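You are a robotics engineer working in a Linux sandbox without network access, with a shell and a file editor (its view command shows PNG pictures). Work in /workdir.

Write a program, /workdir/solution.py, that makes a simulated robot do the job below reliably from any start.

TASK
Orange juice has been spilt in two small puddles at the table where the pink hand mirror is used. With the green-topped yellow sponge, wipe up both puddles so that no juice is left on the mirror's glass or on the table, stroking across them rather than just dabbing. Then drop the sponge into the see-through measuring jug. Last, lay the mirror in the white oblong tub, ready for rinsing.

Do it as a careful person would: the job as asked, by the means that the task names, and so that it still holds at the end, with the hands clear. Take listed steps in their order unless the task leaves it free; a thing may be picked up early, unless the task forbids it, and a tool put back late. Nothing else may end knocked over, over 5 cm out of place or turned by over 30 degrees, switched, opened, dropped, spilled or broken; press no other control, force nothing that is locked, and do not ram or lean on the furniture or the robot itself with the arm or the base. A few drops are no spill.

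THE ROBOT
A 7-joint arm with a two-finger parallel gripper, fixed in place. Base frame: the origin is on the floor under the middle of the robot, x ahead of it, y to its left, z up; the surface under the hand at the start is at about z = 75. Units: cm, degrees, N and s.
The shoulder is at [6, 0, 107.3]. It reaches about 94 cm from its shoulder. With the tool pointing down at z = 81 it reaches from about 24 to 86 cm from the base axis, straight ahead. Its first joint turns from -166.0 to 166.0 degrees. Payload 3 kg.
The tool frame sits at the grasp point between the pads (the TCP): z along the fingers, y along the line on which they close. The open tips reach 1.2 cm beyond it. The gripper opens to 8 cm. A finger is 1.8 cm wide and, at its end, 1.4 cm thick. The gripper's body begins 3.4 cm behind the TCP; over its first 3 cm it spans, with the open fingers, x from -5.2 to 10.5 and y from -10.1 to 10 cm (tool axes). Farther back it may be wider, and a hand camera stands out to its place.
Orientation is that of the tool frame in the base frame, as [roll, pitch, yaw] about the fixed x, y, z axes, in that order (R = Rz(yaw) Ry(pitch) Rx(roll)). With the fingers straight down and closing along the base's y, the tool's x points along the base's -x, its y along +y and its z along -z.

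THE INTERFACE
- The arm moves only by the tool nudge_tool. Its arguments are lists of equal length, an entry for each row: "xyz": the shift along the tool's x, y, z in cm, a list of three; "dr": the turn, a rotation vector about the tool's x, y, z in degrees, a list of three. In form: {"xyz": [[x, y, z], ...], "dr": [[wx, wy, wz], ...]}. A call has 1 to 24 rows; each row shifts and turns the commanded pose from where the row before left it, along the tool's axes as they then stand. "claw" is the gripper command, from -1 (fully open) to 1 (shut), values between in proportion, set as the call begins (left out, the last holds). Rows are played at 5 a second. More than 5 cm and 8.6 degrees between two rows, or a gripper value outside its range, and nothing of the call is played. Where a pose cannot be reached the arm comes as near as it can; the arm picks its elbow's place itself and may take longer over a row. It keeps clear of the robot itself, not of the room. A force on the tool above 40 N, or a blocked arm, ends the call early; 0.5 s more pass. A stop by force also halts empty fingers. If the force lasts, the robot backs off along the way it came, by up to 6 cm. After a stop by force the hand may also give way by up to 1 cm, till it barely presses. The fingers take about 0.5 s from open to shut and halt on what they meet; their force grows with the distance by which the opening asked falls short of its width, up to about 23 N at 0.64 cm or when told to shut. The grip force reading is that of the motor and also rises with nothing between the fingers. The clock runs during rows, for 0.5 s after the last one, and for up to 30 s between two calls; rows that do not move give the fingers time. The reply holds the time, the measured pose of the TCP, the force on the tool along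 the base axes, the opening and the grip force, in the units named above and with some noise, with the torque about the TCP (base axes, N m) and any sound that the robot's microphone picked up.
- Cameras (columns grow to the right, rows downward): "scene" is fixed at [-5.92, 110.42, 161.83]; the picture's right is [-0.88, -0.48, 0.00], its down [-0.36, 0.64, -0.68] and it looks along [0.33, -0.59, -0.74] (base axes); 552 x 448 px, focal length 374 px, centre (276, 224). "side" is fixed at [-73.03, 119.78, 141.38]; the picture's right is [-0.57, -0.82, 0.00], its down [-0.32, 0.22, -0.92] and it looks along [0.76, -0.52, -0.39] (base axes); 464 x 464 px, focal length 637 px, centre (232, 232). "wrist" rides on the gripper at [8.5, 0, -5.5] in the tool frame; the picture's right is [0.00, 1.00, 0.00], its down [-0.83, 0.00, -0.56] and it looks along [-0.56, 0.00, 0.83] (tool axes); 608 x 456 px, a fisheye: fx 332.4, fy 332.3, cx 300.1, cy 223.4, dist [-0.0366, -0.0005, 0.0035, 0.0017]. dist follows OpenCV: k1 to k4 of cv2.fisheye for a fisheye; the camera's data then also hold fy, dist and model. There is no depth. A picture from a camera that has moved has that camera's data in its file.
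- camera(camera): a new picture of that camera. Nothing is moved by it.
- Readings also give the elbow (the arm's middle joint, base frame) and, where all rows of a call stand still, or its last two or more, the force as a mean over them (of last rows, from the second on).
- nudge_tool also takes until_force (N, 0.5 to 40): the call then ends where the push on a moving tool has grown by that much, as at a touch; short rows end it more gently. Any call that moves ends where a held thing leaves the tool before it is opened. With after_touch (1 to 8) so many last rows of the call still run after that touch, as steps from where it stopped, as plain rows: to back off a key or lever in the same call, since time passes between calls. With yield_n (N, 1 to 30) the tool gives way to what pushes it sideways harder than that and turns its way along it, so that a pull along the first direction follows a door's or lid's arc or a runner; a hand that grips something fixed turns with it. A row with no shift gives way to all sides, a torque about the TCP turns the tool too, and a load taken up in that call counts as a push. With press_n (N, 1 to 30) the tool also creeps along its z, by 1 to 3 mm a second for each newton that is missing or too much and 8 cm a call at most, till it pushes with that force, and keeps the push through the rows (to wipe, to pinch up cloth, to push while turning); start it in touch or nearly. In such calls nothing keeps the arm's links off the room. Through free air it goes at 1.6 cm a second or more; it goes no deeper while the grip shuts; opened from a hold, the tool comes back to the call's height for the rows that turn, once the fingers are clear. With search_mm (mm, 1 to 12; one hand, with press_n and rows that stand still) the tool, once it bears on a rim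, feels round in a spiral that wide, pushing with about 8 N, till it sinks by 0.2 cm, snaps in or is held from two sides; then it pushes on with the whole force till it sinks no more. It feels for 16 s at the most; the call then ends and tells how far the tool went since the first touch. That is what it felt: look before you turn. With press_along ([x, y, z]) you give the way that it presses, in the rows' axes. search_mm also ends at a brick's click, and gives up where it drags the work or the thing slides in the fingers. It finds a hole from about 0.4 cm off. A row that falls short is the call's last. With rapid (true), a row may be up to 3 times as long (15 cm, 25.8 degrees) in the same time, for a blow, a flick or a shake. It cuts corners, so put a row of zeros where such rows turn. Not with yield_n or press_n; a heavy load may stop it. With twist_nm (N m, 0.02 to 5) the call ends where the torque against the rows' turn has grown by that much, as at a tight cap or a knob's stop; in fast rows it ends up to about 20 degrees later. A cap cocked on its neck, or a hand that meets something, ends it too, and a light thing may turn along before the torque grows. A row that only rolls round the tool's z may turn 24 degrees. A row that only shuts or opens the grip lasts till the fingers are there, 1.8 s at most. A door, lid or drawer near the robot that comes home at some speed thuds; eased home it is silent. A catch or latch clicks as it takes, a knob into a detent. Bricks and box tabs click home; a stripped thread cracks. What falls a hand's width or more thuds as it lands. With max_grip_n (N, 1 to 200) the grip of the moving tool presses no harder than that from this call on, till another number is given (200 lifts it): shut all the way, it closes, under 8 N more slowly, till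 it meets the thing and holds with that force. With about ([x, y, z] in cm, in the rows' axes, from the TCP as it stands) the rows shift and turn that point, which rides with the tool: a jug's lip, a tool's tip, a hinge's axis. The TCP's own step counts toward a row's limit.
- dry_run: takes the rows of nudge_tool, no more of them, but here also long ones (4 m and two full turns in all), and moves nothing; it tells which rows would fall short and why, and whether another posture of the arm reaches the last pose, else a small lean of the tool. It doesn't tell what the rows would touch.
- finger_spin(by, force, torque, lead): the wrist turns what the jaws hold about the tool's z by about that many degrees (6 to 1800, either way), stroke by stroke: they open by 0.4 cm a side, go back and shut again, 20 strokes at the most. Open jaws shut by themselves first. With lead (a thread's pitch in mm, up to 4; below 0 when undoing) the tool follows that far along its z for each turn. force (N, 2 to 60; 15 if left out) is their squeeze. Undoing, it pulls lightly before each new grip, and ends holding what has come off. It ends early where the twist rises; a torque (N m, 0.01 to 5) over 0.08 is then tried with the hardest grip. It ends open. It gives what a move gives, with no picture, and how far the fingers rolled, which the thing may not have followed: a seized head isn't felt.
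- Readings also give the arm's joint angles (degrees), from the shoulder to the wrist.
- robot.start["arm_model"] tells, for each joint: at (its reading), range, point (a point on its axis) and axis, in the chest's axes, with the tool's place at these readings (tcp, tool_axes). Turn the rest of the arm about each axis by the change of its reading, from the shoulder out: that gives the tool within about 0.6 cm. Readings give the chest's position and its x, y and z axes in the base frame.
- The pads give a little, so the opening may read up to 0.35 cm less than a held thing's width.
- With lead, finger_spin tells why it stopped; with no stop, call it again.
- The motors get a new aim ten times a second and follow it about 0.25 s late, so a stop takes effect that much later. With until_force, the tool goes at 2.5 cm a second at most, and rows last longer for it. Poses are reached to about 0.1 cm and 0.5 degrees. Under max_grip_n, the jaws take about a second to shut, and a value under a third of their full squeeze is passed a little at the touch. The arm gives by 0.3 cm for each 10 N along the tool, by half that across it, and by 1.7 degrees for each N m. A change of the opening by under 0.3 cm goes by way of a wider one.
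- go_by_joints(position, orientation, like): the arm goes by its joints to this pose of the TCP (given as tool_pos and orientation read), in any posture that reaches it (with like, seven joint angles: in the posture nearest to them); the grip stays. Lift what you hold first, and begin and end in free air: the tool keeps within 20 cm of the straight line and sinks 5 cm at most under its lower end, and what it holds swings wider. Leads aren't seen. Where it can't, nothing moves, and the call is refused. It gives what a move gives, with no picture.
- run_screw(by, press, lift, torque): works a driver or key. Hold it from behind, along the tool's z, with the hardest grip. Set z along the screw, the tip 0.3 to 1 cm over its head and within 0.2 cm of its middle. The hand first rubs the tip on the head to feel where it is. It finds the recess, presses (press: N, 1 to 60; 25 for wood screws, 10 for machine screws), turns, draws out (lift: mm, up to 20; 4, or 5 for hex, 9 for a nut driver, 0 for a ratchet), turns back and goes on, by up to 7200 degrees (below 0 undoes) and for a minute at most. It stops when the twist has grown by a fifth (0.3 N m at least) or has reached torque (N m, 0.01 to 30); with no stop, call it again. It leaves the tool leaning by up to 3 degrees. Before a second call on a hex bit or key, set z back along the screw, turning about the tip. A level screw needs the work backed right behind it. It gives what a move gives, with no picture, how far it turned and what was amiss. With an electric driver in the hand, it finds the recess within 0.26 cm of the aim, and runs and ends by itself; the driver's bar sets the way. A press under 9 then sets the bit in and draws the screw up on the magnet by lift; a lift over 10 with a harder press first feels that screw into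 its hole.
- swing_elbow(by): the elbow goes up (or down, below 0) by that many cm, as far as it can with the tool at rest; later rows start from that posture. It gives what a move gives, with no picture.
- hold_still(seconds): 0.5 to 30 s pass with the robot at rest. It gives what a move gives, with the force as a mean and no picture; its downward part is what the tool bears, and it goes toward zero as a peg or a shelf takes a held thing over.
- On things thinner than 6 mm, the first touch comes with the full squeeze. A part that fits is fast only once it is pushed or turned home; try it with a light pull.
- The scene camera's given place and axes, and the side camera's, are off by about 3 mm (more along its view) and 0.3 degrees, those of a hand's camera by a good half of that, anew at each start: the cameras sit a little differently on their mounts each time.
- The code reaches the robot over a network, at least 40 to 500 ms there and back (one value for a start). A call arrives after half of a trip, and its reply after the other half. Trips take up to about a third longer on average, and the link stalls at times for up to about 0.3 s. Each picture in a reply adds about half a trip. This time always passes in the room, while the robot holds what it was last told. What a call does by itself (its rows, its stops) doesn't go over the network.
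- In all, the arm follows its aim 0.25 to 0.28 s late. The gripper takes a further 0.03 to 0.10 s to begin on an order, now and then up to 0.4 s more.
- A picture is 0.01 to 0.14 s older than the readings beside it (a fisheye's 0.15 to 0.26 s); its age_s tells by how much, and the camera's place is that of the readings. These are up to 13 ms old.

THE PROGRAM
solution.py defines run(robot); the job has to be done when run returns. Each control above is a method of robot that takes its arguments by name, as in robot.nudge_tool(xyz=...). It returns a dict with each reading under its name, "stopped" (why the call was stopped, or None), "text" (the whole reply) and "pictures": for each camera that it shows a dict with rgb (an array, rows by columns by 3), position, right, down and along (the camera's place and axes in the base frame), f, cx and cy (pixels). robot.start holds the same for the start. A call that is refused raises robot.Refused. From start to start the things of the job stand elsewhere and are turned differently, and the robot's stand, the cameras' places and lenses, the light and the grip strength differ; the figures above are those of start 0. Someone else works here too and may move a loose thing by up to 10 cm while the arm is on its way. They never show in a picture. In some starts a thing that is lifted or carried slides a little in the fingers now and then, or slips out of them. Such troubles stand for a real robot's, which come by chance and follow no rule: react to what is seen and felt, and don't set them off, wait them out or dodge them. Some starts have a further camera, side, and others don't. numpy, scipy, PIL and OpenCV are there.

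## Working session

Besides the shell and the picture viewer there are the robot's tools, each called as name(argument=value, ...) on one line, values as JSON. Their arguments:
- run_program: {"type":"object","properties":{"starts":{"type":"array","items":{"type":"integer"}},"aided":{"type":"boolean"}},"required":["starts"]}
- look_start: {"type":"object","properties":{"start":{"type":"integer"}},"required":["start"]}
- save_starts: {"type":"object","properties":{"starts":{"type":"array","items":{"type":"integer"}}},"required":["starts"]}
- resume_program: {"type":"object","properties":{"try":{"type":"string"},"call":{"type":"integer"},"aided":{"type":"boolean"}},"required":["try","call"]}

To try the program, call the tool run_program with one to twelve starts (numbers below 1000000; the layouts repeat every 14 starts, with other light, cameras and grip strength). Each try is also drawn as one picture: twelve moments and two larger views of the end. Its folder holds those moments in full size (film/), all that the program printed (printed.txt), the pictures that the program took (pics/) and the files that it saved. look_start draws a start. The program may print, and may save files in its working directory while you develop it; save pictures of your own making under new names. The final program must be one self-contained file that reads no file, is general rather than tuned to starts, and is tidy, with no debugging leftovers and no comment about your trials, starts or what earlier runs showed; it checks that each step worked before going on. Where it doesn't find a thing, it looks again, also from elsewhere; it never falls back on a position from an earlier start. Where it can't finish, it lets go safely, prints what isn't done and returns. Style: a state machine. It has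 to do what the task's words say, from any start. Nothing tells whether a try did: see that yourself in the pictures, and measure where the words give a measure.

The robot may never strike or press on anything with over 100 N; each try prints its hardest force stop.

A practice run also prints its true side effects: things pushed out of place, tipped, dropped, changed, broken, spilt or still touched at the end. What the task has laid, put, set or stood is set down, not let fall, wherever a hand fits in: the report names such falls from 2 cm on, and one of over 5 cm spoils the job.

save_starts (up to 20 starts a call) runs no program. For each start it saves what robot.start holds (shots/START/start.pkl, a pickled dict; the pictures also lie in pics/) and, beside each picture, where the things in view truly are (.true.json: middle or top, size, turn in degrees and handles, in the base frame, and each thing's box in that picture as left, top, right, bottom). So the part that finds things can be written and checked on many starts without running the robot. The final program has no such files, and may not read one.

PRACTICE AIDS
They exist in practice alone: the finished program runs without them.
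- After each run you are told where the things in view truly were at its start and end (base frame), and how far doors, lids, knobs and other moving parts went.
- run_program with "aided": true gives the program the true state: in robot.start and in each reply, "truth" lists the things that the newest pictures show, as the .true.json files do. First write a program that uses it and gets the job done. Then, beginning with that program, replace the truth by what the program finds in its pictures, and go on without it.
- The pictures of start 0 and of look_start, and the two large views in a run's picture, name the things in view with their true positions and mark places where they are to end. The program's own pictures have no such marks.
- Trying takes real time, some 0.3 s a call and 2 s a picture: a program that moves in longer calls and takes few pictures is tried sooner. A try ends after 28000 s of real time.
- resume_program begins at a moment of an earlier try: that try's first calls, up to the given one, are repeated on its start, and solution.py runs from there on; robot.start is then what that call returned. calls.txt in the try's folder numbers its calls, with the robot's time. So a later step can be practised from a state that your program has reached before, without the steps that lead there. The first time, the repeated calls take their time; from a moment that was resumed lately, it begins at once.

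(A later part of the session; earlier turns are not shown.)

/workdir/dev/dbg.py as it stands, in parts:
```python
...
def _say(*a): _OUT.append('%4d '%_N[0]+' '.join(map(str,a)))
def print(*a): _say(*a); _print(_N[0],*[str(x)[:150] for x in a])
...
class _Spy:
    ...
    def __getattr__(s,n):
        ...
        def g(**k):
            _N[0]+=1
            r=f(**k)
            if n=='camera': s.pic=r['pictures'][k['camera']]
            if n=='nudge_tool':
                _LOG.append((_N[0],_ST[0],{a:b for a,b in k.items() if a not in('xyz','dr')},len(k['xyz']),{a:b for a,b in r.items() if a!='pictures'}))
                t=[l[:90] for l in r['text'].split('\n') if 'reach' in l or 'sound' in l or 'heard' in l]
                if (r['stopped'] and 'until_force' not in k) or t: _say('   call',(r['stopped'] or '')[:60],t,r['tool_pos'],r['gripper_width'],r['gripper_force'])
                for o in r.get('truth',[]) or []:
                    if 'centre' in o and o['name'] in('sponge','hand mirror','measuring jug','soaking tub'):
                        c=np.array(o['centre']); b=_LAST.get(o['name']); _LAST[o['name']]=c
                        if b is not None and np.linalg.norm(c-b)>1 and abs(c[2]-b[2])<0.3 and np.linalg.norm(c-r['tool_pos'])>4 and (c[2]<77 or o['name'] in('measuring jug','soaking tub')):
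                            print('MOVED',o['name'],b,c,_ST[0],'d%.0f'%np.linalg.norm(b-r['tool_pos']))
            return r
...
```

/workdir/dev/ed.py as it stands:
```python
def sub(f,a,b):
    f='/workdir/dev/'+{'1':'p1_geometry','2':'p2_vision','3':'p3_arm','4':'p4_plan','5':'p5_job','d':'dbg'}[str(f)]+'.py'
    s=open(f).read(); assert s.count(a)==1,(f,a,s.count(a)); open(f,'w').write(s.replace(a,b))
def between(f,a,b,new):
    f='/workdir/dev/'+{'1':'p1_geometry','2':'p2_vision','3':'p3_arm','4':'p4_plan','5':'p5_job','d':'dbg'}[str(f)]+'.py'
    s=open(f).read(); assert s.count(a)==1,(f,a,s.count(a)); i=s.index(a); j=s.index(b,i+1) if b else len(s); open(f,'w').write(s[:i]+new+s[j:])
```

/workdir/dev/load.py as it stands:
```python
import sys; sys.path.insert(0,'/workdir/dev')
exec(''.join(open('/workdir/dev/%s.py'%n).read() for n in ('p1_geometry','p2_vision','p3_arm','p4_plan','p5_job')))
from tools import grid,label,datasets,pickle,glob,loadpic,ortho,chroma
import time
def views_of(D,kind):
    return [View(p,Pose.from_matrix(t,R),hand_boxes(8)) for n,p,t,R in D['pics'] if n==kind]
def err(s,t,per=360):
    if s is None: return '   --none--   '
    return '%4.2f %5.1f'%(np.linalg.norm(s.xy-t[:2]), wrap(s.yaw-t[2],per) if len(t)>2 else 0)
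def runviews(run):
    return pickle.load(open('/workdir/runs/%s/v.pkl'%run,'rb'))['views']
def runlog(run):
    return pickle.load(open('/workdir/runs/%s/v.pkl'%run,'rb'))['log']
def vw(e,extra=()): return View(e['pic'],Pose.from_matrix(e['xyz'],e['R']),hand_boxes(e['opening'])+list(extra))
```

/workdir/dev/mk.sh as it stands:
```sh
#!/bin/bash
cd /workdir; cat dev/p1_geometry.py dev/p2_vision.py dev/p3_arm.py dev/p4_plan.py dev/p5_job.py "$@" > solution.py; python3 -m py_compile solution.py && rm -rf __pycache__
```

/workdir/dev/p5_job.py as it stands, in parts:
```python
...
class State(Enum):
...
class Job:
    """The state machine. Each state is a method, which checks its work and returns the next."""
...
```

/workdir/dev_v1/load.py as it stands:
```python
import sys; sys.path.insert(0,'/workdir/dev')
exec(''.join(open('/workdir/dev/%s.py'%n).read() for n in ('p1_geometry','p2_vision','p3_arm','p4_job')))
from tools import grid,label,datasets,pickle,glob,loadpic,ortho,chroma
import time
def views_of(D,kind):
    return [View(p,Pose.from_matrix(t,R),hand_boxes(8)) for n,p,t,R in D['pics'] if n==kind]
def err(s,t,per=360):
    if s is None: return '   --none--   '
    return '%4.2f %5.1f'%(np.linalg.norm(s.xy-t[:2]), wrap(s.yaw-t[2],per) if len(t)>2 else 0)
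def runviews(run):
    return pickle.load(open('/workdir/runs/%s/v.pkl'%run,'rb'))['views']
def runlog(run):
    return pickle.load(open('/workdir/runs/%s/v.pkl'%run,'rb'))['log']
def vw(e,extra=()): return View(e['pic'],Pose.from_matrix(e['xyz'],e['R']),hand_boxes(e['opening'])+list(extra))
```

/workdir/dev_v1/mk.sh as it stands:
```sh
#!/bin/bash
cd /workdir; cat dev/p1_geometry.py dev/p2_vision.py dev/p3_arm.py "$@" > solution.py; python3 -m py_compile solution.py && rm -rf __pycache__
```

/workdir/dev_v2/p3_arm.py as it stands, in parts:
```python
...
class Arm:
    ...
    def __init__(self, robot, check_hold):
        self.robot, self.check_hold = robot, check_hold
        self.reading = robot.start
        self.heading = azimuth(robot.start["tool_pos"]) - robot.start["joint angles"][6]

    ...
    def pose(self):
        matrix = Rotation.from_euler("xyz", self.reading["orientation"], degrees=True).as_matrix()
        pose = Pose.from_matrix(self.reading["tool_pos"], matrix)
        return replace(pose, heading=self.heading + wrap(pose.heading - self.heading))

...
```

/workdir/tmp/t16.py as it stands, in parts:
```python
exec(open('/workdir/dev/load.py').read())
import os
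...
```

run_program(starts=[14,15,16,17], aided=true)

```text
start 14: the program ran to its end; ended at 47 s after 85 calls; force stops 0; side effects: none; picture: runs/021_start14/film.png
truly, at the start (base frame, cm): sponge middle [26.4, 56.1, 76.6]; measuring jug middle [47.3, 61.1, 82.2], turned -111.0 degrees; hand mirror middle [5.0, 61.5, 75.6], turned -45.0 degrees; soaking tub top [25.3, 85.4, 75.3], turned 129.0 degrees
truly, at the end (base frame, cm): sponge middle [26.4, 56.1, 76.6]; measuring jug middle [47.3, 61.1, 82.2], turned -111.0 degrees; hand mirror middle [5.0, 61.5, 75.6], turned -45.0 degrees; soaking tub top [25.3, 85.4, 75.3], turned 129.0 degrees
17 Setback in finding the things: the hand can't get a view.
34 Setback in finding the things: the hand can't get a view.
51 Setback in finding the things: the hand can't get a view.
68 Setback in finding the things: the hand can't get a view.
85 Setback in finding the things: the hand can't get a view.
85 Not done: finding the things, wiping the mirror's glass, wiping the table, dropping the sponge into the jug, laying the mirror in the tub.

start 15: the program ran to its end; ended at 360 s after 272 calls; force stops 0; side effects: none; picture: runs/021_start15/film.png
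truly, at the start (base frame, cm): sponge middle [54.6, 0.6, 76.6]; measuring jug middle [51.5, -17.1, 82.2], turned 160.0 degrees; hand mirror middle [47.0, 30.0, 75.6], turned -90.0 degrees; soaking tub top [72.2, 29.6, 75.3], turned 59.0 degrees
truly, at the end (base frame, cm): sponge middle [53.9, -18.4, 80.1]; measuring jug middle [51.5, -17.1, 82.2], turned 160.0 degrees; hand mirror middle [72.4, 29.6, 76.0], turned 60.0 degrees; soaking tub top [72.2, 29.6, 75.3], turned 59.0 degrees; soaking tub middle [72.2, 29.6, 78.7], turned 59.0 degrees; lilac hairbrush middle [70.6, 51.0, 76.4], turned 3.0 degrees; flat hair tangle middle [81.7, -14.5, 78.2]; round hair tangle middle [85.6, -13.8, 78.2]; mint hairbrush middle [77.6, -14.8, 76.4], turned 6.0 degrees
truly, parts that move: top right table drawer slides from 0 (shut) to 344 (open) mm: 0 at the start, 0 to 0 on the way, 0 at the end; centre table drawer slides from 0 (shut) to 344 (open) mm: 0 at the start, 0 to 0 on the way, 0 at the end
33 sponge [54.3, 0.3] 80 (9.5, 6.5, 3.3) true ([54.6, 0.6, 76.6], 78.2)
45 inject at [55.8, 5.0, 87.4] h-57 l-1 r0
46 Setback in wiping the mirror's glass: the sponge isn't in the fingers.
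63 sponge [55.1, 5.4] 123 (9.5, 6.5, 3.3) true ([55.3, 5.7, 76.6], 78.2)
130 inject at [46.5, 22.1, 93.7] h13 l-5 r-0
131 Setback in wiping the table: the sponge isn't in the fingers.
144 sponge [46.5, 21.8] 15 (9.5, 6.5, 3.3) true ([45.9, 21.8, 77.8], 79.4)
153 MOVED hand mirror [47.  30.  75.6] [46.8 31.4 75.6] fetch_sponge d8
158 rest [1.4, -1.3]
171 sponge [55.1, 3.4] 124 (9.5, 6.5, 3.3) true ([55.4, 3.6, 76.6], 78.2)
213 inject at [53.7, -18.6, 99.5] h-73 l-44 r0
214 Setback in dropping the sponge into the jug: the sponge isn't in the fingers.
272 The job is done.

start 16: the program ran to its end; ended at 443 s after 372 calls; force stops 0; side effects: none; picture: runs/021_start16/film.png
truly, at the start (base frame, cm): sponge middle [57.4, 13.8, 76.6]; measuring jug middle [41.8, -18.2, 82.2], turned 6.0 degrees; hand mirror middle [42.0, 35.0, 75.6], turned -90.0 degrees; soaking tub top [77.4, 20.1, 75.3], turned 42.0 degrees
truly, at the end (base frame, cm): sponge middle [49.4, -7.8, 76.6]; measuring jug middle [41.5, -18.3, 82.2], turned 5.0 degrees; hand mirror middle [41.7, 35.5, 75.6], turned -90.0 degrees; soaking tub top [77.4, 20.1, 75.3], turned 42.0 degrees; top right table drawer middle [45.6, -19.4, 61.9], slid to 0.0 (shut 0.0, open 34.4); pink hairbrush middle [72.9, -21.8, 76.4], turned -5.0 degrees; mint hairbrush middle [72.6, -9.8, 76.4], turned 6.0 degrees; long hair tangle middle [77.4, -21.7, 78.2]; flat hair tangle middle [76.7, -9.5, 78.2]; round hair tangle middle [80.6, -8.8, 78.2]; small hair tangle middle [81.6, -22.6, 78.2]
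truly, parts that move: centre table drawer slides from 0 (shut) to 344 (open) mm: 0 at the start, 0 to 0 on the way, 0 at the end; top right table drawer slides from 0 (shut) to 344 (open) mm: 0 at the start, 0 to 0 on the way, 0 at the end
37 sponge [57.4, 13.7] 91 (9.5, 6.5, 3.3) true ([57.4, 13.8, 76.6], 78.2)
47 rest None
64 sponge [55.8, 15.3] 46 (9.5, 6.5, 3.3) true ([55.8, 15.4, 76.6], 78.2)
86 inject at [40.0, 31.5, 83.1] h39 l-0 r0
87 Setback in wiping the mirror's glass: the sponge isn't in the fingers.
92 sponge [40.6, 31.9] 38 (9.5, 6.5, 3.3) true ([39.9, 31.5, 77.8], 79.4)
106 rest [1.3, -1.3]
123 sponge [55.1, 10.2] 42 (9.5, 6.5, 3.3) true ([55.1, 10.3, 76.6], 78.2)
190 inject at [51.8, 12.4, 93.8] h31 l-5 r0
191 Setback in wiping the table: the sponge isn't in the fingers.
204 sponge [50.5, 11.4] 29 (9.5, 6.5, 3.3) true ([50.4, 11.5, 76.6], 78.2)
242 inject at [50.7, -8.5, 97.5] h-6 l-1 r-0
243 Setback in dropping the sponge into the jug: the sponge isn't in the fingers.
260 sponge [49.4, -7.9] -4 (9.5, 6.5, 3.3) true ([49.4, -7.8, 76.6], 78.2)
267 Setback in taking the sponge: the fingers met something on their way down.
284 sponge [49.4, -7.9] -4 (9.5, 6.5, 3.3) true ([49.4, -7.8, 76.6], 78.2)
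291 Setback in taking the sponge: the fingers met something on their way down.
308 sponge [49.4, -7.9] -4 (9.5, 6.5, 3.3) true ([49.4, -7.8, 76.6], 78.2)
315 Setback in taking the sponge: the fingers met something on their way down.
332 sponge [49.5, -7.9] -4 (9.5, 6.5, 3.3) true ([49.4, -7.8, 76.6], 78.2)
339 Setback in taking the sponge: the fingers met something on their way down.
356 sponge [49.4, -7.9] -3 (9.5, 6.5, 3.3) true ([49.4, -7.8, 76.6], 78.2)
363 Setback in taking the sponge: the fingers met something on their way down.
372 Not done: dropping the sponge into the jug, laying the mirror in the tub.

start 17: the program ran to its end; ended at 23 s after 55 calls; force stops 0; side effects: none; picture: runs/021_start17/film.png
truly, at the start (base frame, cm): sponge middle [30.8, 67.8, 76.6]; measuring jug middle [46.6, 16.4, 82.2], turned -59.0 degrees; hand mirror middle [8.5, 58.0, 75.6], turned -45.0 degrees; soaking tub top [54.8, 64.5, 75.3], turned -136.0 degrees
truly, at the end (base frame, cm): sponge middle [30.8, 67.8, 76.6]; measuring jug middle [46.6, 16.4, 82.2], turned -59.0 degrees; hand mirror middle [8.5, 58.0, 75.6], turned -45.0 degrees; soaking tub top [54.8, 64.5, 75.3], turned -136.0 degrees
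27 Setback in finding the things: the hand can't get a view.
34 Setback in finding the things: the hand can't get a view.
41 Setback in finding the things: the hand can't get a view.
48 Setback in finding the things: the hand can't get a view.
55 Setback in finding the things: the hand can't get a view.
55 Not done: finding the things, wiping the mirror's glass, wiping the table, dropping the sponge into the jug, laying the mirror in the tub.
```

```bash
cd /workdir; head -30 runs/021_start14/calls.txt | cut -c1-220; cat runs/021_start14/log.txt | head; head -30 runs/021_start17/calls.txt | cut -c1-200; ls runs/021_start14/pics | head -20
```

```text
1 0.1 s camera
2 0.6 s dry_run
3 5.4 s nudge_tool
4 6.5 s hold_still
5 6.7 s camera
6 7.0 s dry_run
7 7.2 s dry_run
8 7.4 s dry_run
9 9.6 s nudge_tool
10 10.7 s hold_still
11 10.9 s camera
12 11.3 s dry_run
13 11.5 s dry_run
14 11.6 s dry_run
15 11.8 s dry_run
16 11.9 s dry_run
17 12.1 s dry_run
18 12.3 s camera
19 12.8 s dry_run
20 14.3 s nudge_tool
21 15.4 s hold_still
22 15.6 s camera
23 15.9 s dry_run
24 16.0 s dry_run
25 16.2 s dry_run
26 17.8 s nudge_tool
27 19.0 s hold_still
28 19.1 s camera
29 19.5 s dry_run
30 19.6 s dry_run
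   0 >> survey t=0
  17 Setback in finding the things: the hand can't get a view.
  17 >> back_off t=11
  17 >> survey t=11
  34 Setback in finding the things: the hand can't get a view.
  34 >> back_off t=19
  34 >> survey t=19
  51 Setback in finding the things: the hand can't get a view.
  51 >> back_off t=28
  51 >> survey t=28
1 0.1 s camera
2 0.9 s dry_run
3 3.2 s nudge_tool
4 4.3 s hold_still
5 4.4 s camera
6 4.8 s dry_run
7 6.2 s nudge_tool
8 7.3 s hold_still
9 7.5 s camera
10 7.8 s dry_run
11 9.2 s nudge_tool
12 10.3 s hold_still
13 10.4 s camera
14 10.8 s dry_run
15 12.2 s nudge_tool
16 13.3 s hold_still
17 13.4 s camera
18 13.8 s dry_run
19 15.6 s nudge_tool
20 16.7 s hold_still
21 16.8 s camera
22 17.2 s dry_run
23 17.4 s dry_run
24 17.6 s dry_run
25 17.7 s dry_run
26 17.8 s dry_run
27 17.9 s dry_run
28 18.0 s camera
29 18.6 s dry_run
30 18.8 s dry_run
000_scene.json
000_scene.png
000_side.json
000_side.png
000_wrist.json
000_wrist.png
001_scene.json
001_scene.png
006_wrist.json
006_wrist.png
013_wrist.json
013_wrist.png
020_scene.json
020_scene.png
024_wrist.json
024_wrist.png
031_wrist.json
031_wrist.png
038_scene.json
038_scene.png
```

View /workdir/runs/021_start14/film.png

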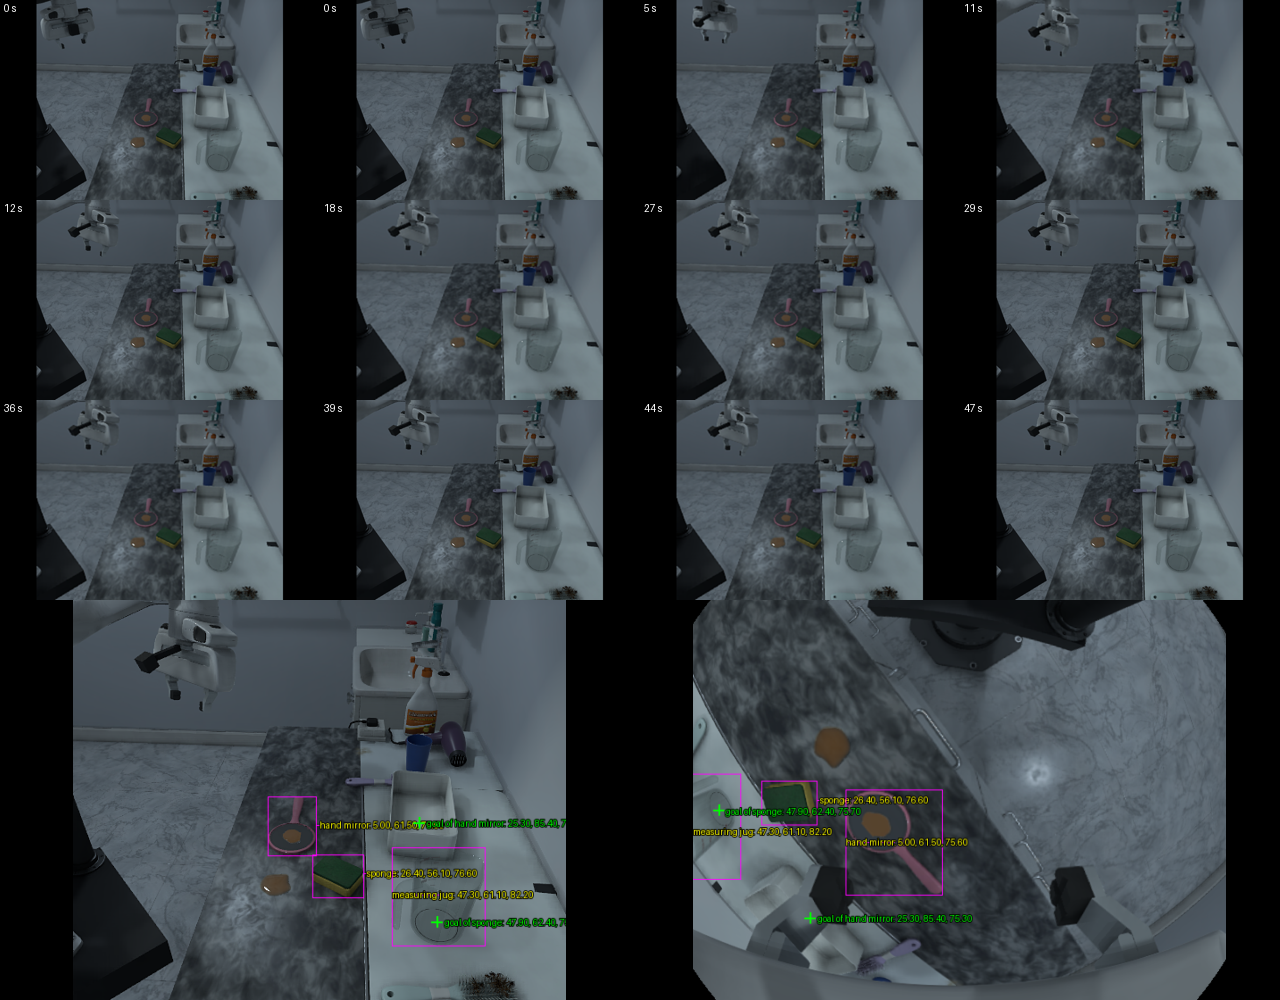

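```bash
cd /workdir; python3 - <<'E'
exec(open('/workdir/dev/ed.py').read())
sub('d',"""            if n=='camera':""","""            if n=='dry_run' and 'would fall short' in r: _say('   dry',r[:260].replace('\\n',' '))
            if n=='camera':""")
exec(open('/workdir/dev/load.py').read())
for run in ('021_start14','021_start17','018_start0','019_start3'):
    print(run)
    for n,st,k,rows,r in runlog(run)[:6]: print(n,rows,r['tool_pos'],r['orientation'],r['joint angles'],r['elbow'])
E
cat > dev/inj_survey.py <<'E'

MOST_SETBACKS=1
_i=Job.__init__
def _i2(self,robot): _i(self,robot); self.to_do=[State.SURVEY]
Job.__init__=_i2
E
dev/mk.sh dev/dbg.py dev/inj_survey.py
```

```text
021_start14
3 18 [-17.56, 41.52, 111.53] [-180.0, -15.2, -60.4] [19.9, -55.9, 72.5, 111.0, 42.9, 103.9, -38.0] [-19.91, -0.99, 126.86]
9 4 [-1.3, 42.22, 111.28] [-180.0, -15.1, -80.3] [-5.8, -83.9, 59.9, 117.5, 55.9, 122.5, -55.2] [-24.33, 10.04, 114.63]
20 4 [-17.48, 41.55, 111.72] [-179.9, -15.0, -60.5] [7.9, -81.5, 62.3, 108.1, 59.3, 123.0, -51.5] [-25.42, 3.09, 115.93]
26 4 [-1.27, 42.25, 111.48] [179.9, -15.1, -80.0] [-5.8, -83.7, 59.7, 117.3, 55.7, 122.6, -55.5] [-24.06, 10.22, 114.9]
37 4 [-17.67, 41.51, 111.42] [-179.8, -15.1, -60.4] [8.1, -81.8, 62.5, 108.2, 59.5, 122.8, -51.3] [-25.67, 2.95, 115.86]
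43 4 [-1.17, 42.3, 111.4] [179.9, -14.9, -80.4] [-5.8, -83.7, 59.8, 117.5, 55.9, 122.3, -55.2] [-23.94, 9.86, 114.91]
021_start17
3 8 [43.96, 29.08, 111.39] [179.8, -15.1, -142.3] [52.3, -4.4, -14.5, 114.8, -0.8, 84.6, 0.6] [10.86, 3.34, 139.45]
7 4 [31.69, 40.34, 111.49] [180.0, -15.0, -122.3] [60.8, -4.4, -3.2, 114.8, -0.3, 84.5, 0.1] [8.97, 4.82, 139.49]
11 4 [16.41, 46.48, 111.45] [-179.4, -15.1, -102.6] [69.1, -4.7, 8.2, 115.1, 0.0, 84.6, -0.3] [7.0, 5.46, 139.38]
15 4 [-0.22, 47.5, 111.5] [-180.0, -15.0, -82.7] [77.3, -4.5, 19.6, 114.6, 1.3, 84.7, -1.0] [4.44, 5.86, 139.27]
19 4 [-16.05, 42.33, 111.49] [-179.6, -15.3, -62.5] [95.9, -4.7, 21.1, 114.8, 1.1, 84.9, -1.1] [2.64, 4.78, 139.44]
018_start0
3 6 [51.01, 16.13, 111.53] [179.9, -14.8, -160.6] [23.8, -4.5, -4.0, 114.9, -0.1, 84.4, 0.4] [11.31, 1.77, 139.44]
7 4 [42.91, 30.23, 111.39] [-179.6, -15.0, -140.3] [32.8, -4.6, 6.5, 115.2, 0.0, 84.3, -0.5] [10.28, 3.79, 139.06]
11 4 [30.22, 41.06, 111.77] [-179.8, -15.3, -120.3] [42.1, -4.7, 16.9, 114.5, 1.0, 85.3, -1.2] [8.19, 5.24, 139.31]
15 4 [14.75, 47.18, 111.34] [-180.0, -14.8, -100.4] [51.2, -4.7, 27.5, 114.8, 1.8, 84.2, -1.7] [6.03, 6.13, 139.31]
19 4 [-1.97, 47.21, 111.52] [-180.0, -15.3, -80.4] [60.3, -5.2, 38.0, 114.3, 2.7, 85.1, -2.5] [3.32, 5.5, 139.38]
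23 4 [-17.63, 41.37, 111.48] [-179.9, -15.1, -60.3] [143.6, -5.1, -23.1, 115.1, -1.8, 84.6, 1.6] [4.02, 5.28, 139.27]
019_start3
3 18 [-17.68, 41.41, 111.42] [-180.0, -15.2, -59.8] [146.4, -4.9, -25.7, 114.9, -2.0, 84.7, 1.3] [4.15, 5.81, 139.3]
7 4 [-2.59, 47.18, 111.39] [179.8, -14.7, -79.7] [133.0, -5.1, -31.7, 114.9, -2.2, 84.1, 2.0] [6.34, 5.97, 139.31]
11 4 [14.29, 46.72, 111.71] [179.7, -15.2, -100.3] [118.9, -6.3, -37.6, 115.1, -2.9, 85.1, 3.0] [8.89, 4.95, 139.23]
15 4 [29.9, 41.58, 111.34] [-179.9, -15.1, -119.8] [110.6, -6.1, -48.7, 114.5, -4.0, 84.7, 3.4] [11.08, 4.08, 139.34]
19 4 [42.51, 30.73, 111.38] [179.9, -15.0, -140.4] [101.3, -9.0, -58.3, 115.1, -6.3, 84.8, 6.2] [12.71, 0.86, 139.37]
23 4 [51.04, 16.15, 111.61] [179.7, -14.9, -159.8] [90.4, -12.0, -66.3, 114.5, -9.2, 85.5, 7.9] [13.4, -3.41, 138.89]
```

run_program(starts=[14,17], aided=true)

```text
start 14: the program ran to its end; ended at 7 s after 6 calls; force stops 0; side effects: none; picture: runs/022_start14/film.png
truly, at the start (base frame, cm): sponge middle [26.4, 56.1, 76.6]; measuring jug middle [47.3, 61.1, 82.2], turned -111.0 degrees; hand mirror middle [5.0, 61.5, 75.6], turned -45.0 degrees; soaking tub top [25.3, 85.4, 75.3], turned 129.0 degrees
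truly, at the end (base frame, cm): sponge middle [26.4, 56.1, 76.6]; measuring jug middle [47.3, 61.1, 82.2], turned -111.0 degrees; hand mirror middle [5.0, 61.5, 75.6], turned -45.0 degrees; soaking tub top [25.3, 85.4, 75.3], turned 129.0 degrees
          ~~~~~~~~~~~~~^^^^^^^^^^^^^^^^^^^^^^^^^^^^^^^^^^^^^^^^^^^^^^^^^^^^^^^^^^^^^^^^^^^^^^^^^
                          for out in (0, 5, -5, 10, -10, 15)], "a view")[0]
                          ^^^^^^^^^^^^^^^^^^^^^^^^^^^^^^^^^^^^^^^^^^^^^^
  File "solution.py", line 913, in cheapest
    if cost < np.inf and self.arm.reaches(self.route(poses[0]) + poses[1:]):
                         ~~~~~~~~~~~~~~~~^^^^^^^^^^^^^^^^^^^^^^^^^^^^^^^^^^
  File "solution.py", line 776, in reaches
    return len(way) < 2 or "would fall short" not in self.robot.dry_run(**rows_along(way))
                                                     ~~~~~~~~~~~~~~~~~~^^^^^^^^^^^^^^^^^^^
  File "solution.py", line 1477, in g
    if n=='dry_run' and 'would fall short' in r: _say('   dry',r[:260].replace('\n',' '))
                                                               ~^^^^^^
KeyError: slice(None, 260, None)

start 17: the program ran to its end; ended at 18 s after 22 calls; force stops 0; side effects: none; picture: runs/022_start17/film.png
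truly, at the start (base frame, cm): sponge middle [30.8, 67.8, 76.6]; measuring jug middle [46.6, 16.4, 82.2], turned -59.0 degrees; hand mirror middle [8.5, 58.0, 75.6], turned -45.0 degrees; soaking tub top [54.8, 64.5, 75.3], turned -136.0 degrees
truly, at the end (base frame, cm): sponge middle [30.8, 67.8, 76.6]; measuring jug middle [46.6, 16.4, 82.2], turned -59.0 degrees; hand mirror middle [8.5, 58.0, 75.6], turned -45.0 degrees; soaking tub top [54.8, 64.5, 75.3], turned -136.0 degrees
          ~~~~~~~~~~~~~^^^^^^^^^^^^^^^^^^^^^^^^^^^^^^^^^^^^^^^^^^^^^^^^^^^^^^^^^^^^^^^^^^^^^^^^^
                          for out in (0, 5, -5, 10, -10, 15)], "a view")[0]
                          ^^^^^^^^^^^^^^^^^^^^^^^^^^^^^^^^^^^^^^^^^^^^^^
  File "solution.py", line 913, in cheapest
    if cost < np.inf and self.arm.reaches(self.route(poses[0]) + poses[1:]):
                         ~~~~~~~~~~~~~~~~^^^^^^^^^^^^^^^^^^^^^^^^^^^^^^^^^^
  File "solution.py", line 776, in reaches
    return len(way) < 2 or "would fall short" not in self.robot.dry_run(**rows_along(way))
                                                     ~~~~~~~~~~~~~~~~~~^^^^^^^^^^^^^^^^^^^
  File "solution.py", line 1477, in g
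    if n=='dry_run' and 'would fall short' in r: _say('   dry',r[:260].replace('\n',' '))
                                                               ~^^^^^^
KeyError: slice(None, 260, None)
```

```bash
cd /workdir; cat runs/022_start14/log.txt runs/022_start17/log.txt
```

```text
   0 >> survey t=0
   0 >> survey t=0
```

```bash
cd /workdir; python3 - <<'E'
exec(open('/workdir/dev/ed.py').read())
sub('d',"""r[:260].replace('\\n',' ')""","""str(r)[:700].replace('\\n',' ')""")
E
dev/mk.sh dev/dbg.py dev/inj_survey.py; python3 - <<'E'
import pickle
s=pickle.load(open('/workdir/shots/0/start.pkl','rb')); print(s['arm_model'])
E
```

```text
{'at': [24.27, -35.27, 3.36, 132.18, 1.94, 83.05, 26.77], 'range': [[-164.0, 164.0], [-99.0, 99.0], [-164.0, 164.0], [6.0, 174.0], [-164.0, 164.0], [-33.0, 179.0], [-209.0, 119.0]], 'point': [[6.0, 0.0, 0.0], [6.0, 0.0, 0.0], [-10.64, -7.5, 25.8], [-4.7, -4.3, 30.55], [30.09, 13.57, 34.09], [30.09, 13.57, 34.09], [37.95, 17.54, 23.39]], 'axis': [[0.0, 0.0, 1.0], [-0.411, 0.9117, 0.0], [-0.5264, -0.2373, 0.8164], [-0.4538, 0.8904, -0.0338], [0.8863, 0.4471, -0.121], [-0.4504, 0.8928, -0.0001], [0.0001, -0.0001, -1.0]], 'slides': [False, False, False, False, False, False, False], 'tcp': [37.95, 17.54, 13.39], 'tool_axes': [[-1.0, -0.0001, -0.0001], [-0.0001, 1.0, -0.0001], [0.0001, -0.0001, -1.0]]}
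```

run_program(starts=[14,17], aided=true)

```text
start 14: the program ran to its end; ended at 12 s after 17 calls; force stops 0; side effects: none; picture: runs/023_start14/film.png
truly, at the start (base frame, cm): sponge middle [26.4, 56.1, 76.6]; measuring jug middle [47.3, 61.1, 82.2], turned -111.0 degrees; hand mirror middle [5.0, 61.5, 75.6], turned -45.0 degrees; soaking tub top [25.3, 85.4, 75.3], turned 129.0 degrees
truly, at the end (base frame, cm): sponge middle [26.4, 56.1, 76.6]; measuring jug middle [47.3, 61.1, 82.2], turned -111.0 degrees; hand mirror middle [5.0, 61.5, 75.6], turned -45.0 degrees; soaking tub top [25.3, 85.4, 75.3], turned 129.0 degrees
17 Setback in finding the things: the hand can't get a view.
17 Not done: finding the things.

start 17: the program ran to its end; ended at 19 s after 27 calls; force stops 0; side effects: none; picture: runs/023_start17/film.png
truly, at the start (base frame, cm): sponge middle [30.8, 67.8, 76.6]; measuring jug middle [46.6, 16.4, 82.2], turned -59.0 degrees; hand mirror middle [8.5, 58.0, 75.6], turned -45.0 degrees; soaking tub top [54.8, 64.5, 75.3], turned -136.0 degrees
truly, at the end (base frame, cm): sponge middle [30.8, 67.8, 76.6]; measuring jug middle [46.6, 16.4, 82.2], turned -59.0 degrees; hand mirror middle [8.5, 58.0, 75.6], turned -45.0 degrees; soaking tub top [54.8, 64.5, 75.3], turned -136.0 degrees
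27 Setback in finding the things: the hand can't get a view.
27 Not done: finding the things.
```

```bash
cd /workdir; cat runs/023_start14/log.txt runs/023_start17/log.txt | cut -c1-560
```

```text
   0 >> survey t=0
   6    dry {'stopped': None, 'text': "would fall short: row 1 (row 1: the arm would meet the robot's body; short by 1.6 cm and 2.0 degrees; another posture of the arm reaches the last pose)", 'would fall short': "row 1 (row 1: the arm would meet the robot's body; short by 1.6 cm and 2.0 degrees; another posture of the arm reaches the last pose)", 'truth': [{'name': 'sponge', 'centre': [26.4, 56.1, 76.6], 'corners': [[30.0, 60.2, 75.3], [21.4, 57.9, 75.3], [22.9, 52.1, 76.7], [31.5, 54.4, 77.9]], 'top_z': 78.2}, {'name': 'measuring jug', 'centre': [47.3,
   7    dry {'stopped': None, 'text': "would fall short: row 1 (row 1: the arm would meet the robot's body; short by 6.4 cm and 7.0 degrees; another posture of the arm reaches the last pose)", 'would fall short': "row 1 (row 1: the arm would meet the robot's body; short by 6.4 cm and 7.0 degrees; another posture of the arm reaches the last pose)", 'truth': [{'name': 'sponge', 'centre': [26.4, 56.1, 76.6], 'corners': [[30.0, 60.2, 75.3], [21.4, 57.9, 75.3], [22.9, 52.1, 76.7], [31.5, 54.4, 77.9]], 'top_z': 78.2}, {'name': 'measuring jug', 'centre': [47.3,
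  12    dry {'stopped': None, 'text': "would fall short: row 1, 2 (row 1: the arm would meet the robot's body; short by 5.6 cm and 7.0 degrees; another posture of the arm reaches the last pose)", 'would fall short': "row 1, 2 (row 1: the arm would meet the robot's body; short by 5.6 cm and 7.0 degrees; another posture of the arm reaches the last pose)", 'truth': [{'name': 'sponge', 'centre': [26.4, 56.1, 76.6], 'corners': [[30.0, 60.2, 75.3], [21.4, 57.9, 75.3], [22.9, 52.1, 76.7], [31.5, 54.4, 77.9]], 'top_z': 78.2}, {'name': 'measuring jug', 'centre': 
  13    dry {'stopped': None, 'text': "would fall short: row 1, 2 (row 1: the arm would meet the robot's body; short by 7.2 cm and 8.0 degrees; another posture of the arm reaches the last pose)", 'would fall short': "row 1, 2 (row 1: the arm would meet the robot's body; short by 7.2 cm and 8.0 degrees; another posture of the arm reaches the last pose)", 'truth': [{'name': 'sponge', 'centre': [26.4, 56.1, 76.6], 'corners': [[30.0, 60.2, 75.3], [21.4, 57.9, 75.3], [22.9, 52.1, 76.7], [31.5, 54.4, 77.9]], 'top_z': 78.2}, {'name': 'measuring jug', 'centre': 
  14    dry {'stopped': None, 'text': "would fall short: row 1, 2 (row 1: the arm would meet the robot's body; short by 4.7 cm and 6.0 degrees; another posture of the arm reaches the last pose)", 'would fall short': "row 1, 2 (row 1: the arm would meet the robot's body; short by 4.7 cm and 6.0 degrees; another posture of the arm reaches the last pose)", 'truth': [{'name': 'sponge', 'centre': [26.4, 56.1, 76.6], 'corners': [[30.0, 60.2, 75.3], [21.4, 57.9, 75.3], [22.9, 52.1, 76.7], [31.5, 54.4, 77.9]], 'top_z': 78.2}, {'name': 'measuring jug', 'centre': 
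  15    dry {'stopped': None, 'text': "would fall short: row 1, 2 (row 1: the arm would meet the robot's body; short by 8.9 cm and 8.0 degrees; another posture of the arm reaches the last pose)", 'would fall short': "row 1, 2 (row 1: the arm would meet the robot's body; short by 8.9 cm and 8.0 degrees; another posture of the arm reaches the last pose)", 'truth': [{'name': 'sponge', 'centre': [26.4, 56.1, 76.6], 'corners': [[30.0, 60.2, 75.3], [21.4, 57.9, 75.3], [22.9, 52.1, 76.7], [31.5, 54.4, 77.9]], 'top_z': 78.2}, {'name': 'measuring jug', 'centre': 
  16    dry {'stopped': None, 'text': "would fall short: row 1, 2 (row 1: the arm would meet the robot's body; short by 3.7 cm and 5.0 degrees; another posture of the arm reaches the last pose)", 'would fall short': "row 1, 2 (row 1: the arm would meet the robot's body; short by 3.7 cm and 5.0 degrees; another posture of the arm reaches the last pose)", 'truth': [{'name': 'sponge', 'centre': [26.4, 56.1, 76.6], 'corners': [[30.0, 60.2, 75.3], [21.4, 57.9, 75.3], [22.9, 52.1, 76.7], [31.5, 54.4, 77.9]], 'top_z': 78.2}, {'name': 'measuring jug', 'centre': 
  17    dry {'stopped': None, 'text': "would fall short: row 1, 2 (row 1: the arm would meet the robot's body; short by 10.7 cm and 9.0 degrees; another posture of the arm reaches the last pose)", 'would fall short': "row 1, 2 (row 1: the arm would meet the robot's body; short by 10.7 cm and 9.0 degrees; another posture of the arm reaches the last pose)", 'truth': [{'name': 'sponge', 'centre': [26.4, 56.1, 76.6], 'corners': [[30.0, 60.2, 75.3], [21.4, 57.9, 75.3], [22.9, 52.1, 76.7], [31.5, 54.4, 77.9]], 'top_z': 78.2}, {'name': 'measuring jug', 'centre'
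  17 Setback in finding the things: the hand can't get a view.
  17 >> back_off t=11
  17 >> give_up t=11
  17 Not done: finding the things.
   0 >> survey t=0
  22    dry {'stopped': None, 'text': "would fall short: row 1, 2 (row 1: the arm would meet the robot's body; short by 6.3 cm and 8.0 degrees; another posture of the arm reaches the last pose)", 'would fall short': "row 1, 2 (row 1: the arm would meet the robot's body; short by 6.3 cm and 8.0 degrees; another posture of the arm reaches the last pose)", 'truth': [{'name': 'sponge', 'centre': [30.8, 67.8, 76.6], 'corners': [[34.8, 71.4, 76.7], [29.0, 72.8, 75.3], [26.8, 64.1, 75.3], [32.6, 62.7, 75.3]], 'top_z': 78.2}, {'name': 'measuring jug', 'centre': 
  23    dry {'stopped': None, 'text': "would fall short: row 1, 2 (row 1: the arm would meet the robot's body; short by 6.7 cm and 7.0 degrees; another posture of the arm reaches the last pose)", 'would fall short': "row 1, 2 (row 1: the arm would meet the robot's body; short by 6.7 cm and 7.0 degrees; another posture of the arm reaches the last pose)", 'truth': [{'name': 'sponge', 'centre': [30.8, 67.8, 76.6], 'corners': [[34.8, 71.4, 76.7], [29.0, 72.8, 75.3], [26.8, 64.1, 75.3], [32.6, 62.7, 75.3]], 'top_z': 78.2}, {'name': 'measuring jug', 'centre': 
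  24    dry {'stopped': None, 'text': "would fall short: row 1, 2 (row 1: the arm would meet the robot's body; short by 6.4 cm and 7.0 degrees; another posture of the arm reaches the last pose)", 'would fall short': "row 1, 2 (row 1: the arm would meet the robot's body; short by 6.4 cm and 7.0 degrees; another posture of the arm reaches the last pose)", 'truth': [{'name': 'sponge', 'centre': [30.8, 67.8, 76.6], 'corners': [[34.8, 71.4, 76.7], [29.0, 72.8, 75.3], [26.8, 64.1, 75.3], [32.6, 62.7, 75.3]], 'top_z': 78.2}, {'name': 'measuring jug', 'centre': 
  25    dry {'stopped': None, 'text': "would fall short: row 1, 2 (row 1: the arm would meet the robot's body; short by 7.8 cm and 8.0 degrees; another posture of the arm reaches the last pose)", 'would fall short': "row 1, 2 (row 1: the arm would meet the robot's body; short by 7.8 cm and 8.0 degrees; another posture of the arm reaches the last pose)", 'truth': [{'name': 'sponge', 'centre': [30.8, 67.8, 76.6], 'corners': [[34.8, 71.4, 76.7], [29.0, 72.8, 75.3], [26.8, 64.1, 75.3], [32.6, 62.7, 75.3]], 'top_z': 78.2}, {'name': 'measuring jug', 'centre': 
  26    dry {'stopped': None, 'text': "would fall short: row 1, 2 (row 1: the arm would meet the robot's body; short by 5.9 cm and 6.0 degrees; no clear posture reaches the last pose from here; it does with the tool turned by [-10.0, -11.0, 0.0] degrees about the base axes)", 'would fall short': "row 1, 2 (row 1: the arm would meet the robot's body; short by 5.9 cm and 6.0 degrees; no clear posture reaches the last pose from here; it does with the tool turned by [-10.0, -11.0, 0.0] degrees about the base axes)", 'truth': [{'name': 'sponge', 'centre': [30
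  27    dry {'stopped': None, 'text': "would fall short: row 1, 2 (row 1: the arm would meet the robot's body; short by 8.8 cm and 8.0 degrees; another posture of the arm reaches the last pose)", 'would fall short': "row 1, 2 (row 1: the arm would meet the robot's body; short by 8.8 cm and 8.0 degrees; another posture of the arm reaches the last pose)", 'truth': [{'name': 'sponge', 'centre': [30.8, 67.8, 76.6], 'corners': [[34.8, 71.4, 76.7], [29.0, 72.8, 75.3], [26.8, 64.1, 75.3], [32.6, 62.7, 75.3]], 'top_z': 78.2}, {'name': 'measuring jug', 'centre': 
  27 Setback in finding the things: the hand can't get a view.
  27 >> back_off t=18
  27 >> give_up t=18
  27 Not done: finding the things.
```

```bash
cd /workdir; python3 - <<'E'
from PIL import Image
import numpy as np
ims=[Image.open('runs/021_start14/pics/%s.png'%n).convert('RGB') for n in('000_side','020_scene','006_wrist')]+[Image.open('runs/021_start17/pics/000_scene.png').convert('RGB')]
W=Image.new('RGB',(1220,930))
for i,m in enumerate(ims):
    a=np.array(m).astype(float); a=255*(a/255)**0.6
    W.paste(Image.fromarray(a.astype('uint8')),((i%2)*610,(i//2)*465))
W.save('tmp/a.png')
E
```

```text
(no output)
```

View /workdir/tmp/a.png

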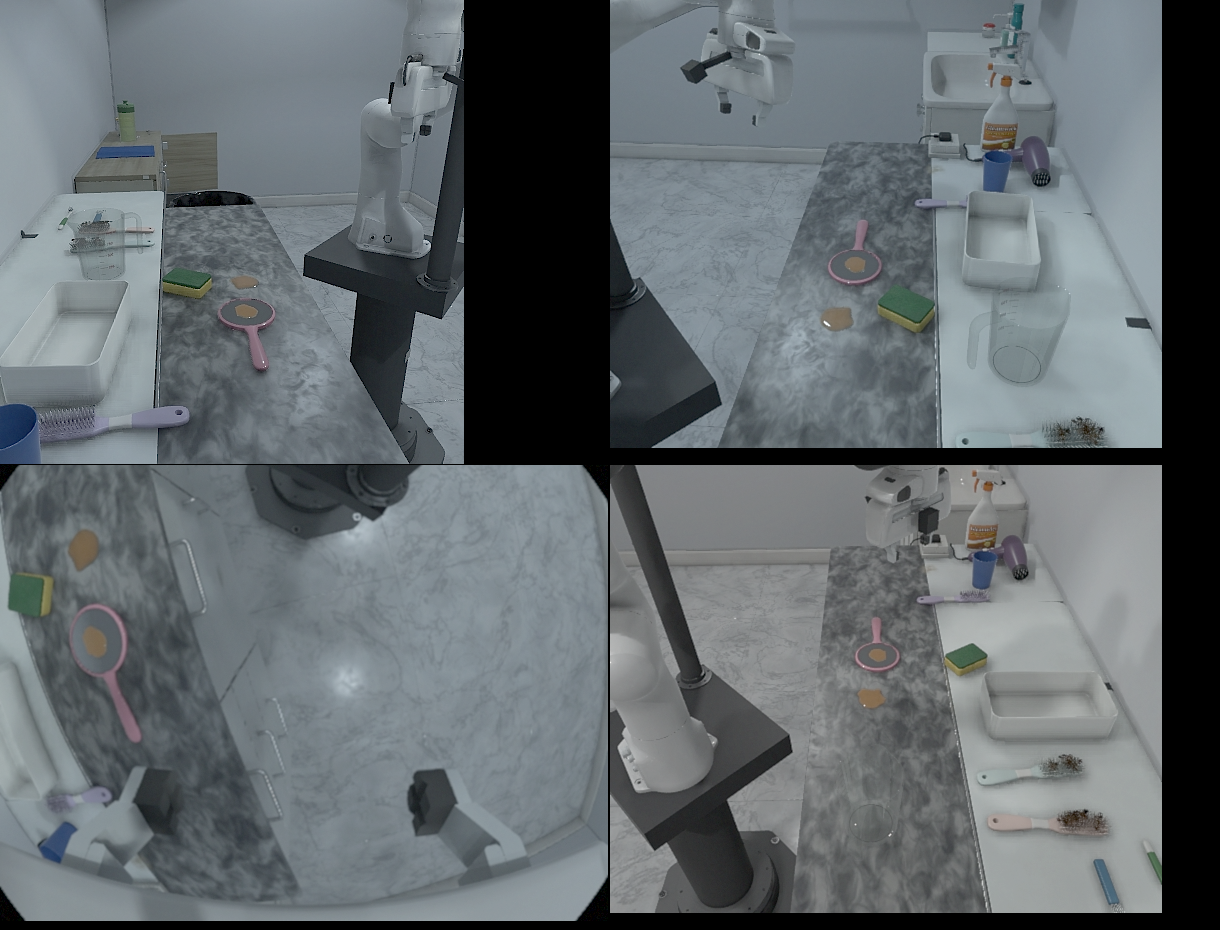

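save_starts(starts=[14,15,16,17,18,19,20,21,22,23,24,25,26,27,28,29,30,31,32,33])

```text
shots/14: start.pkl, pics/000_scene.true.json, pics/000_wrist.true.json, pics/000_side.true.json
shots/15: start.pkl, pics/000_scene.true.json, pics/000_wrist.true.json, pics/000_side.true.json
shots/16: start.pkl, pics/000_scene.true.json, pics/000_wrist.true.json, pics/000_side.true.json
shots/17: start.pkl, pics/000_scene.true.json, pics/000_wrist.true.json, pics/000_side.true.json
shots/18: start.pkl, pics/000_scene.true.json, pics/000_wrist.true.json, pics/000_side.true.json
shots/19: start.pkl, pics/000_scene.true.json, pics/000_wrist.true.json, pics/000_side.true.json
shots/20: start.pkl, pics/000_scene.true.json, pics/000_wrist.true.json, pics/000_side.true.json
shots/21: start.pkl, pics/000_scene.true.json, pics/000_wrist.true.json, pics/000_side.true.json
shots/22: start.pkl, pics/000_scene.true.json, pics/000_wrist.true.json, pics/000_side.true.json
shots/23: start.pkl, pics/000_scene.true.json, pics/000_wrist.true.json, pics/000_side.true.json
shots/24: start.pkl, pics/000_scene.true.json, pics/000_wrist.true.json, pics/000_side.true.json
shots/25: start.pkl, pics/000_scene.true.json, pics/000_wrist.true.json, pics/000_side.true.json
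shots/26: start.pkl, pics/000_scene.true.json, pics/000_wrist.true.json, pics/000_side.true.json
shots/27: start.pkl, pics/000_scene.true.json, pics/000_wrist.true.json, pics/000_side.true.json
shots/28: start.pkl, pics/000_scene.true.json, pics/000_wrist.true.json, pics/000_side.true.json
shots/29: start.pkl, pics/000_scene.true.json, pics/000_wrist.true.json, pics/000_side.true.json
shots/30: start.pkl, pics/000_scene.true.json, pics/000_wrist.true.json, pics/000_side.true.json
shots/31: start.pkl, pics/000_scene.true.json, pics/000_wrist.true.json, pics/000_side.true.json
shots/32: start.pkl, pics/000_scene.true.json, pics/000_wrist.true.json, pics/000_side.true.json
shots/33: start.pkl, pics/000_scene.true.json, pics/000_wrist.true.json, pics/000_side.true.json
```

```bash
cd /workdir; python3 - <<'E'
from PIL import Image, ImageDraw
import numpy as np, pickle
W=Image.new('RGB',(1540,1250))
for s in range(34):
    d=pickle.load(open('shots/%d/start.pkl'%s,'rb'))
    a=d['pictures']['scene']['rgb'].astype(float); a=255*(a/255)**0.7
    m=Image.fromarray(a.astype('uint8')).resize((256,208)); ImageDraw.Draw(m).text((4,4),str(s),fill=(255,255,0))
    W.paste(m,((s%6)*256,(s//6)*208))
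    if s>=14: print(s,d['tool_pos'],d['joint angles'],np.round(d['pictures']['scene']['position']).tolist(),list(d['pictures']), d['pictures']['wrist']['rgb'].shape, round(d['pictures']['wrist']['f']))
W.save('tmp/a.png')
E
```

```text
14 [-13.58, 38.73, 111.61] [35.3, -59.2, 60.1, 130.4, 48.1, 89.7, 76.7] [77.0, 7.0, 144.0] ['scene', 'wrist', 'side'] (456, 608, 3) 332
15 [42.6, -23.21, 115.66] [-16.5, -23.4, -13.7, 129.6, -5.6, 73.4, -27.4] [88.0, 149.0, 177.0] ['scene', 'wrist', 'side'] (456, 608, 3) 332
16 [42.1, 36.14, 117.57] [44.7, -9.3, 0.3, 113.7, 0.1, 75.6, 45.0] [38.0, -45.0, 180.0] ['scene', 'wrist', 'side'] (456, 608, 3) 332
17 [26.09, 49.43, 112.89] [66.6, -4.6, 1.2, 115.3, 0.1, 69.3, 67.7] [83.0, -18.0, 157.0] ['scene', 'wrist', 'side'] (456, 608, 3) 332
18 [38.24, 29.84, 111.11] [42.7, -20.5, 0.1, 134.3, 0.0, 66.1, 42.8] [-59.0, 73.0, 181.0] ['scene', 'wrist', 'side'] (456, 608, 3) 332
19 [31.39, 44.31, 119.23] [57.3, -9.4, 2.7, 111.3, 0.4, 78.0, 59.9] [27.0, 99.0, 144.0] ['scene', 'wrist', 'side'] (456, 608, 3) 332
20 [31.18, 24.01, 119.2] [39.8, -38.5, 2.9, 136.6, 1.8, 81.9, 41.8] [54.0, -71.0, 157.0] ['scene', 'wrist', 'side'] (456, 608, 3) 332
21 [-4.86, 37.52, 119.98] [81.9, -32.6, 18.8, 129.5, 10.1, 81.8, 96.3] [58.0, -19.0, 156.0] ['scene', 'wrist', 'side'] (456, 608, 3) 332
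22 [41.59, 24.99, 119.54] [32.9, -22.7, 1.8, 123.9, 0.7, 78.8, 34.5] [22.0, 81.0, 157.0] ['scene', 'wrist', 'side'] (456, 608, 3) 332
23 [34.53, 20.78, 117.02] [31.2, -37.8, 3.8, 139.2, 2.3, 78.5, 33.7] [92.0, 0.0, 157.0] ['scene', 'wrist', 'side'] (456, 608, 3) 332
24 [40.2, 8.36, 111.57] [11.6, -37.2, 1.8, 146.9, 1.2, 70.3, 12.7] [-34.0, 86.0, 171.0] ['scene', 'wrist', 'side'] (456, 608, 3) 332
25 [32.14, 36.36, 112.92] [53.2, -19.6, 1.0, 130.8, 0.3, 68.8, 54.0] [-50.0, 51.0, 146.0] ['scene', 'wrist', 'side'] (456, 608, 3) 332
26 [11.98, 49.91, 121.47] [72.5, -10.9, 9.7, 109.5, 1.8, 81.3, 81.7] [103.0, 24.0, 156.0] ['scene', 'wrist', 'side'] (456, 608, 3) 332
27 [35.03, 37.0, 114.31] [50.4, -15.9, 1.3, 125.3, 0.4, 70.7, 51.5] [-35.0, 76.0, 162.0] ['scene', 'wrist', 'side'] (456, 608, 3) 332
28 [32.63, 35.9, 111.07] [51.6, -19.1, 1.7, 133.1, 0.6, 66.0, 52.9] [-11.0, 127.0, 145.0] ['scene', 'wrist', 'side'] (456, 608, 3) 332
29 [37.68, 7.88, 116.28] [12.7, -42.8, 1.0, 143.6, 0.7, 79.2, 13.3] [62.0, -59.0, 155.0] ['scene', 'wrist', 'side'] (456, 608, 3) 332
30 [52.91, 2.58, 110.72] [2.1, -14.9, 0.9, 129.6, 0.3, 65.3, 2.9] [81.0, -69.0, 152.0] ['scene', 'wrist', 'side'] (456, 608, 3) 332
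31 [42.69, 33.85, 119.65] [41.7, -11.4, 0.9, 112.9, 0.2, 78.5, 42.5] [-48.0, 54.0, 150.0] ['scene', 'wrist', 'side'] (456, 608, 3) 332
32 [16.62, 51.46, 115.5] [77.8, -6.5, 0.5, 113.7, 0.1, 72.9, 78.3] [80.0, -3.0, 160.0] ['scene', 'wrist', 'side'] (456, 608, 3) 332
33 [38.06, 10.59, 120.94] [11.6, -40.2, 4.8, 135.1, 3.1, 85.1, 15.0] [86.0, -41.0, 162.0] ['scene', 'wrist', 'side'] (456, 608, 3) 332
```

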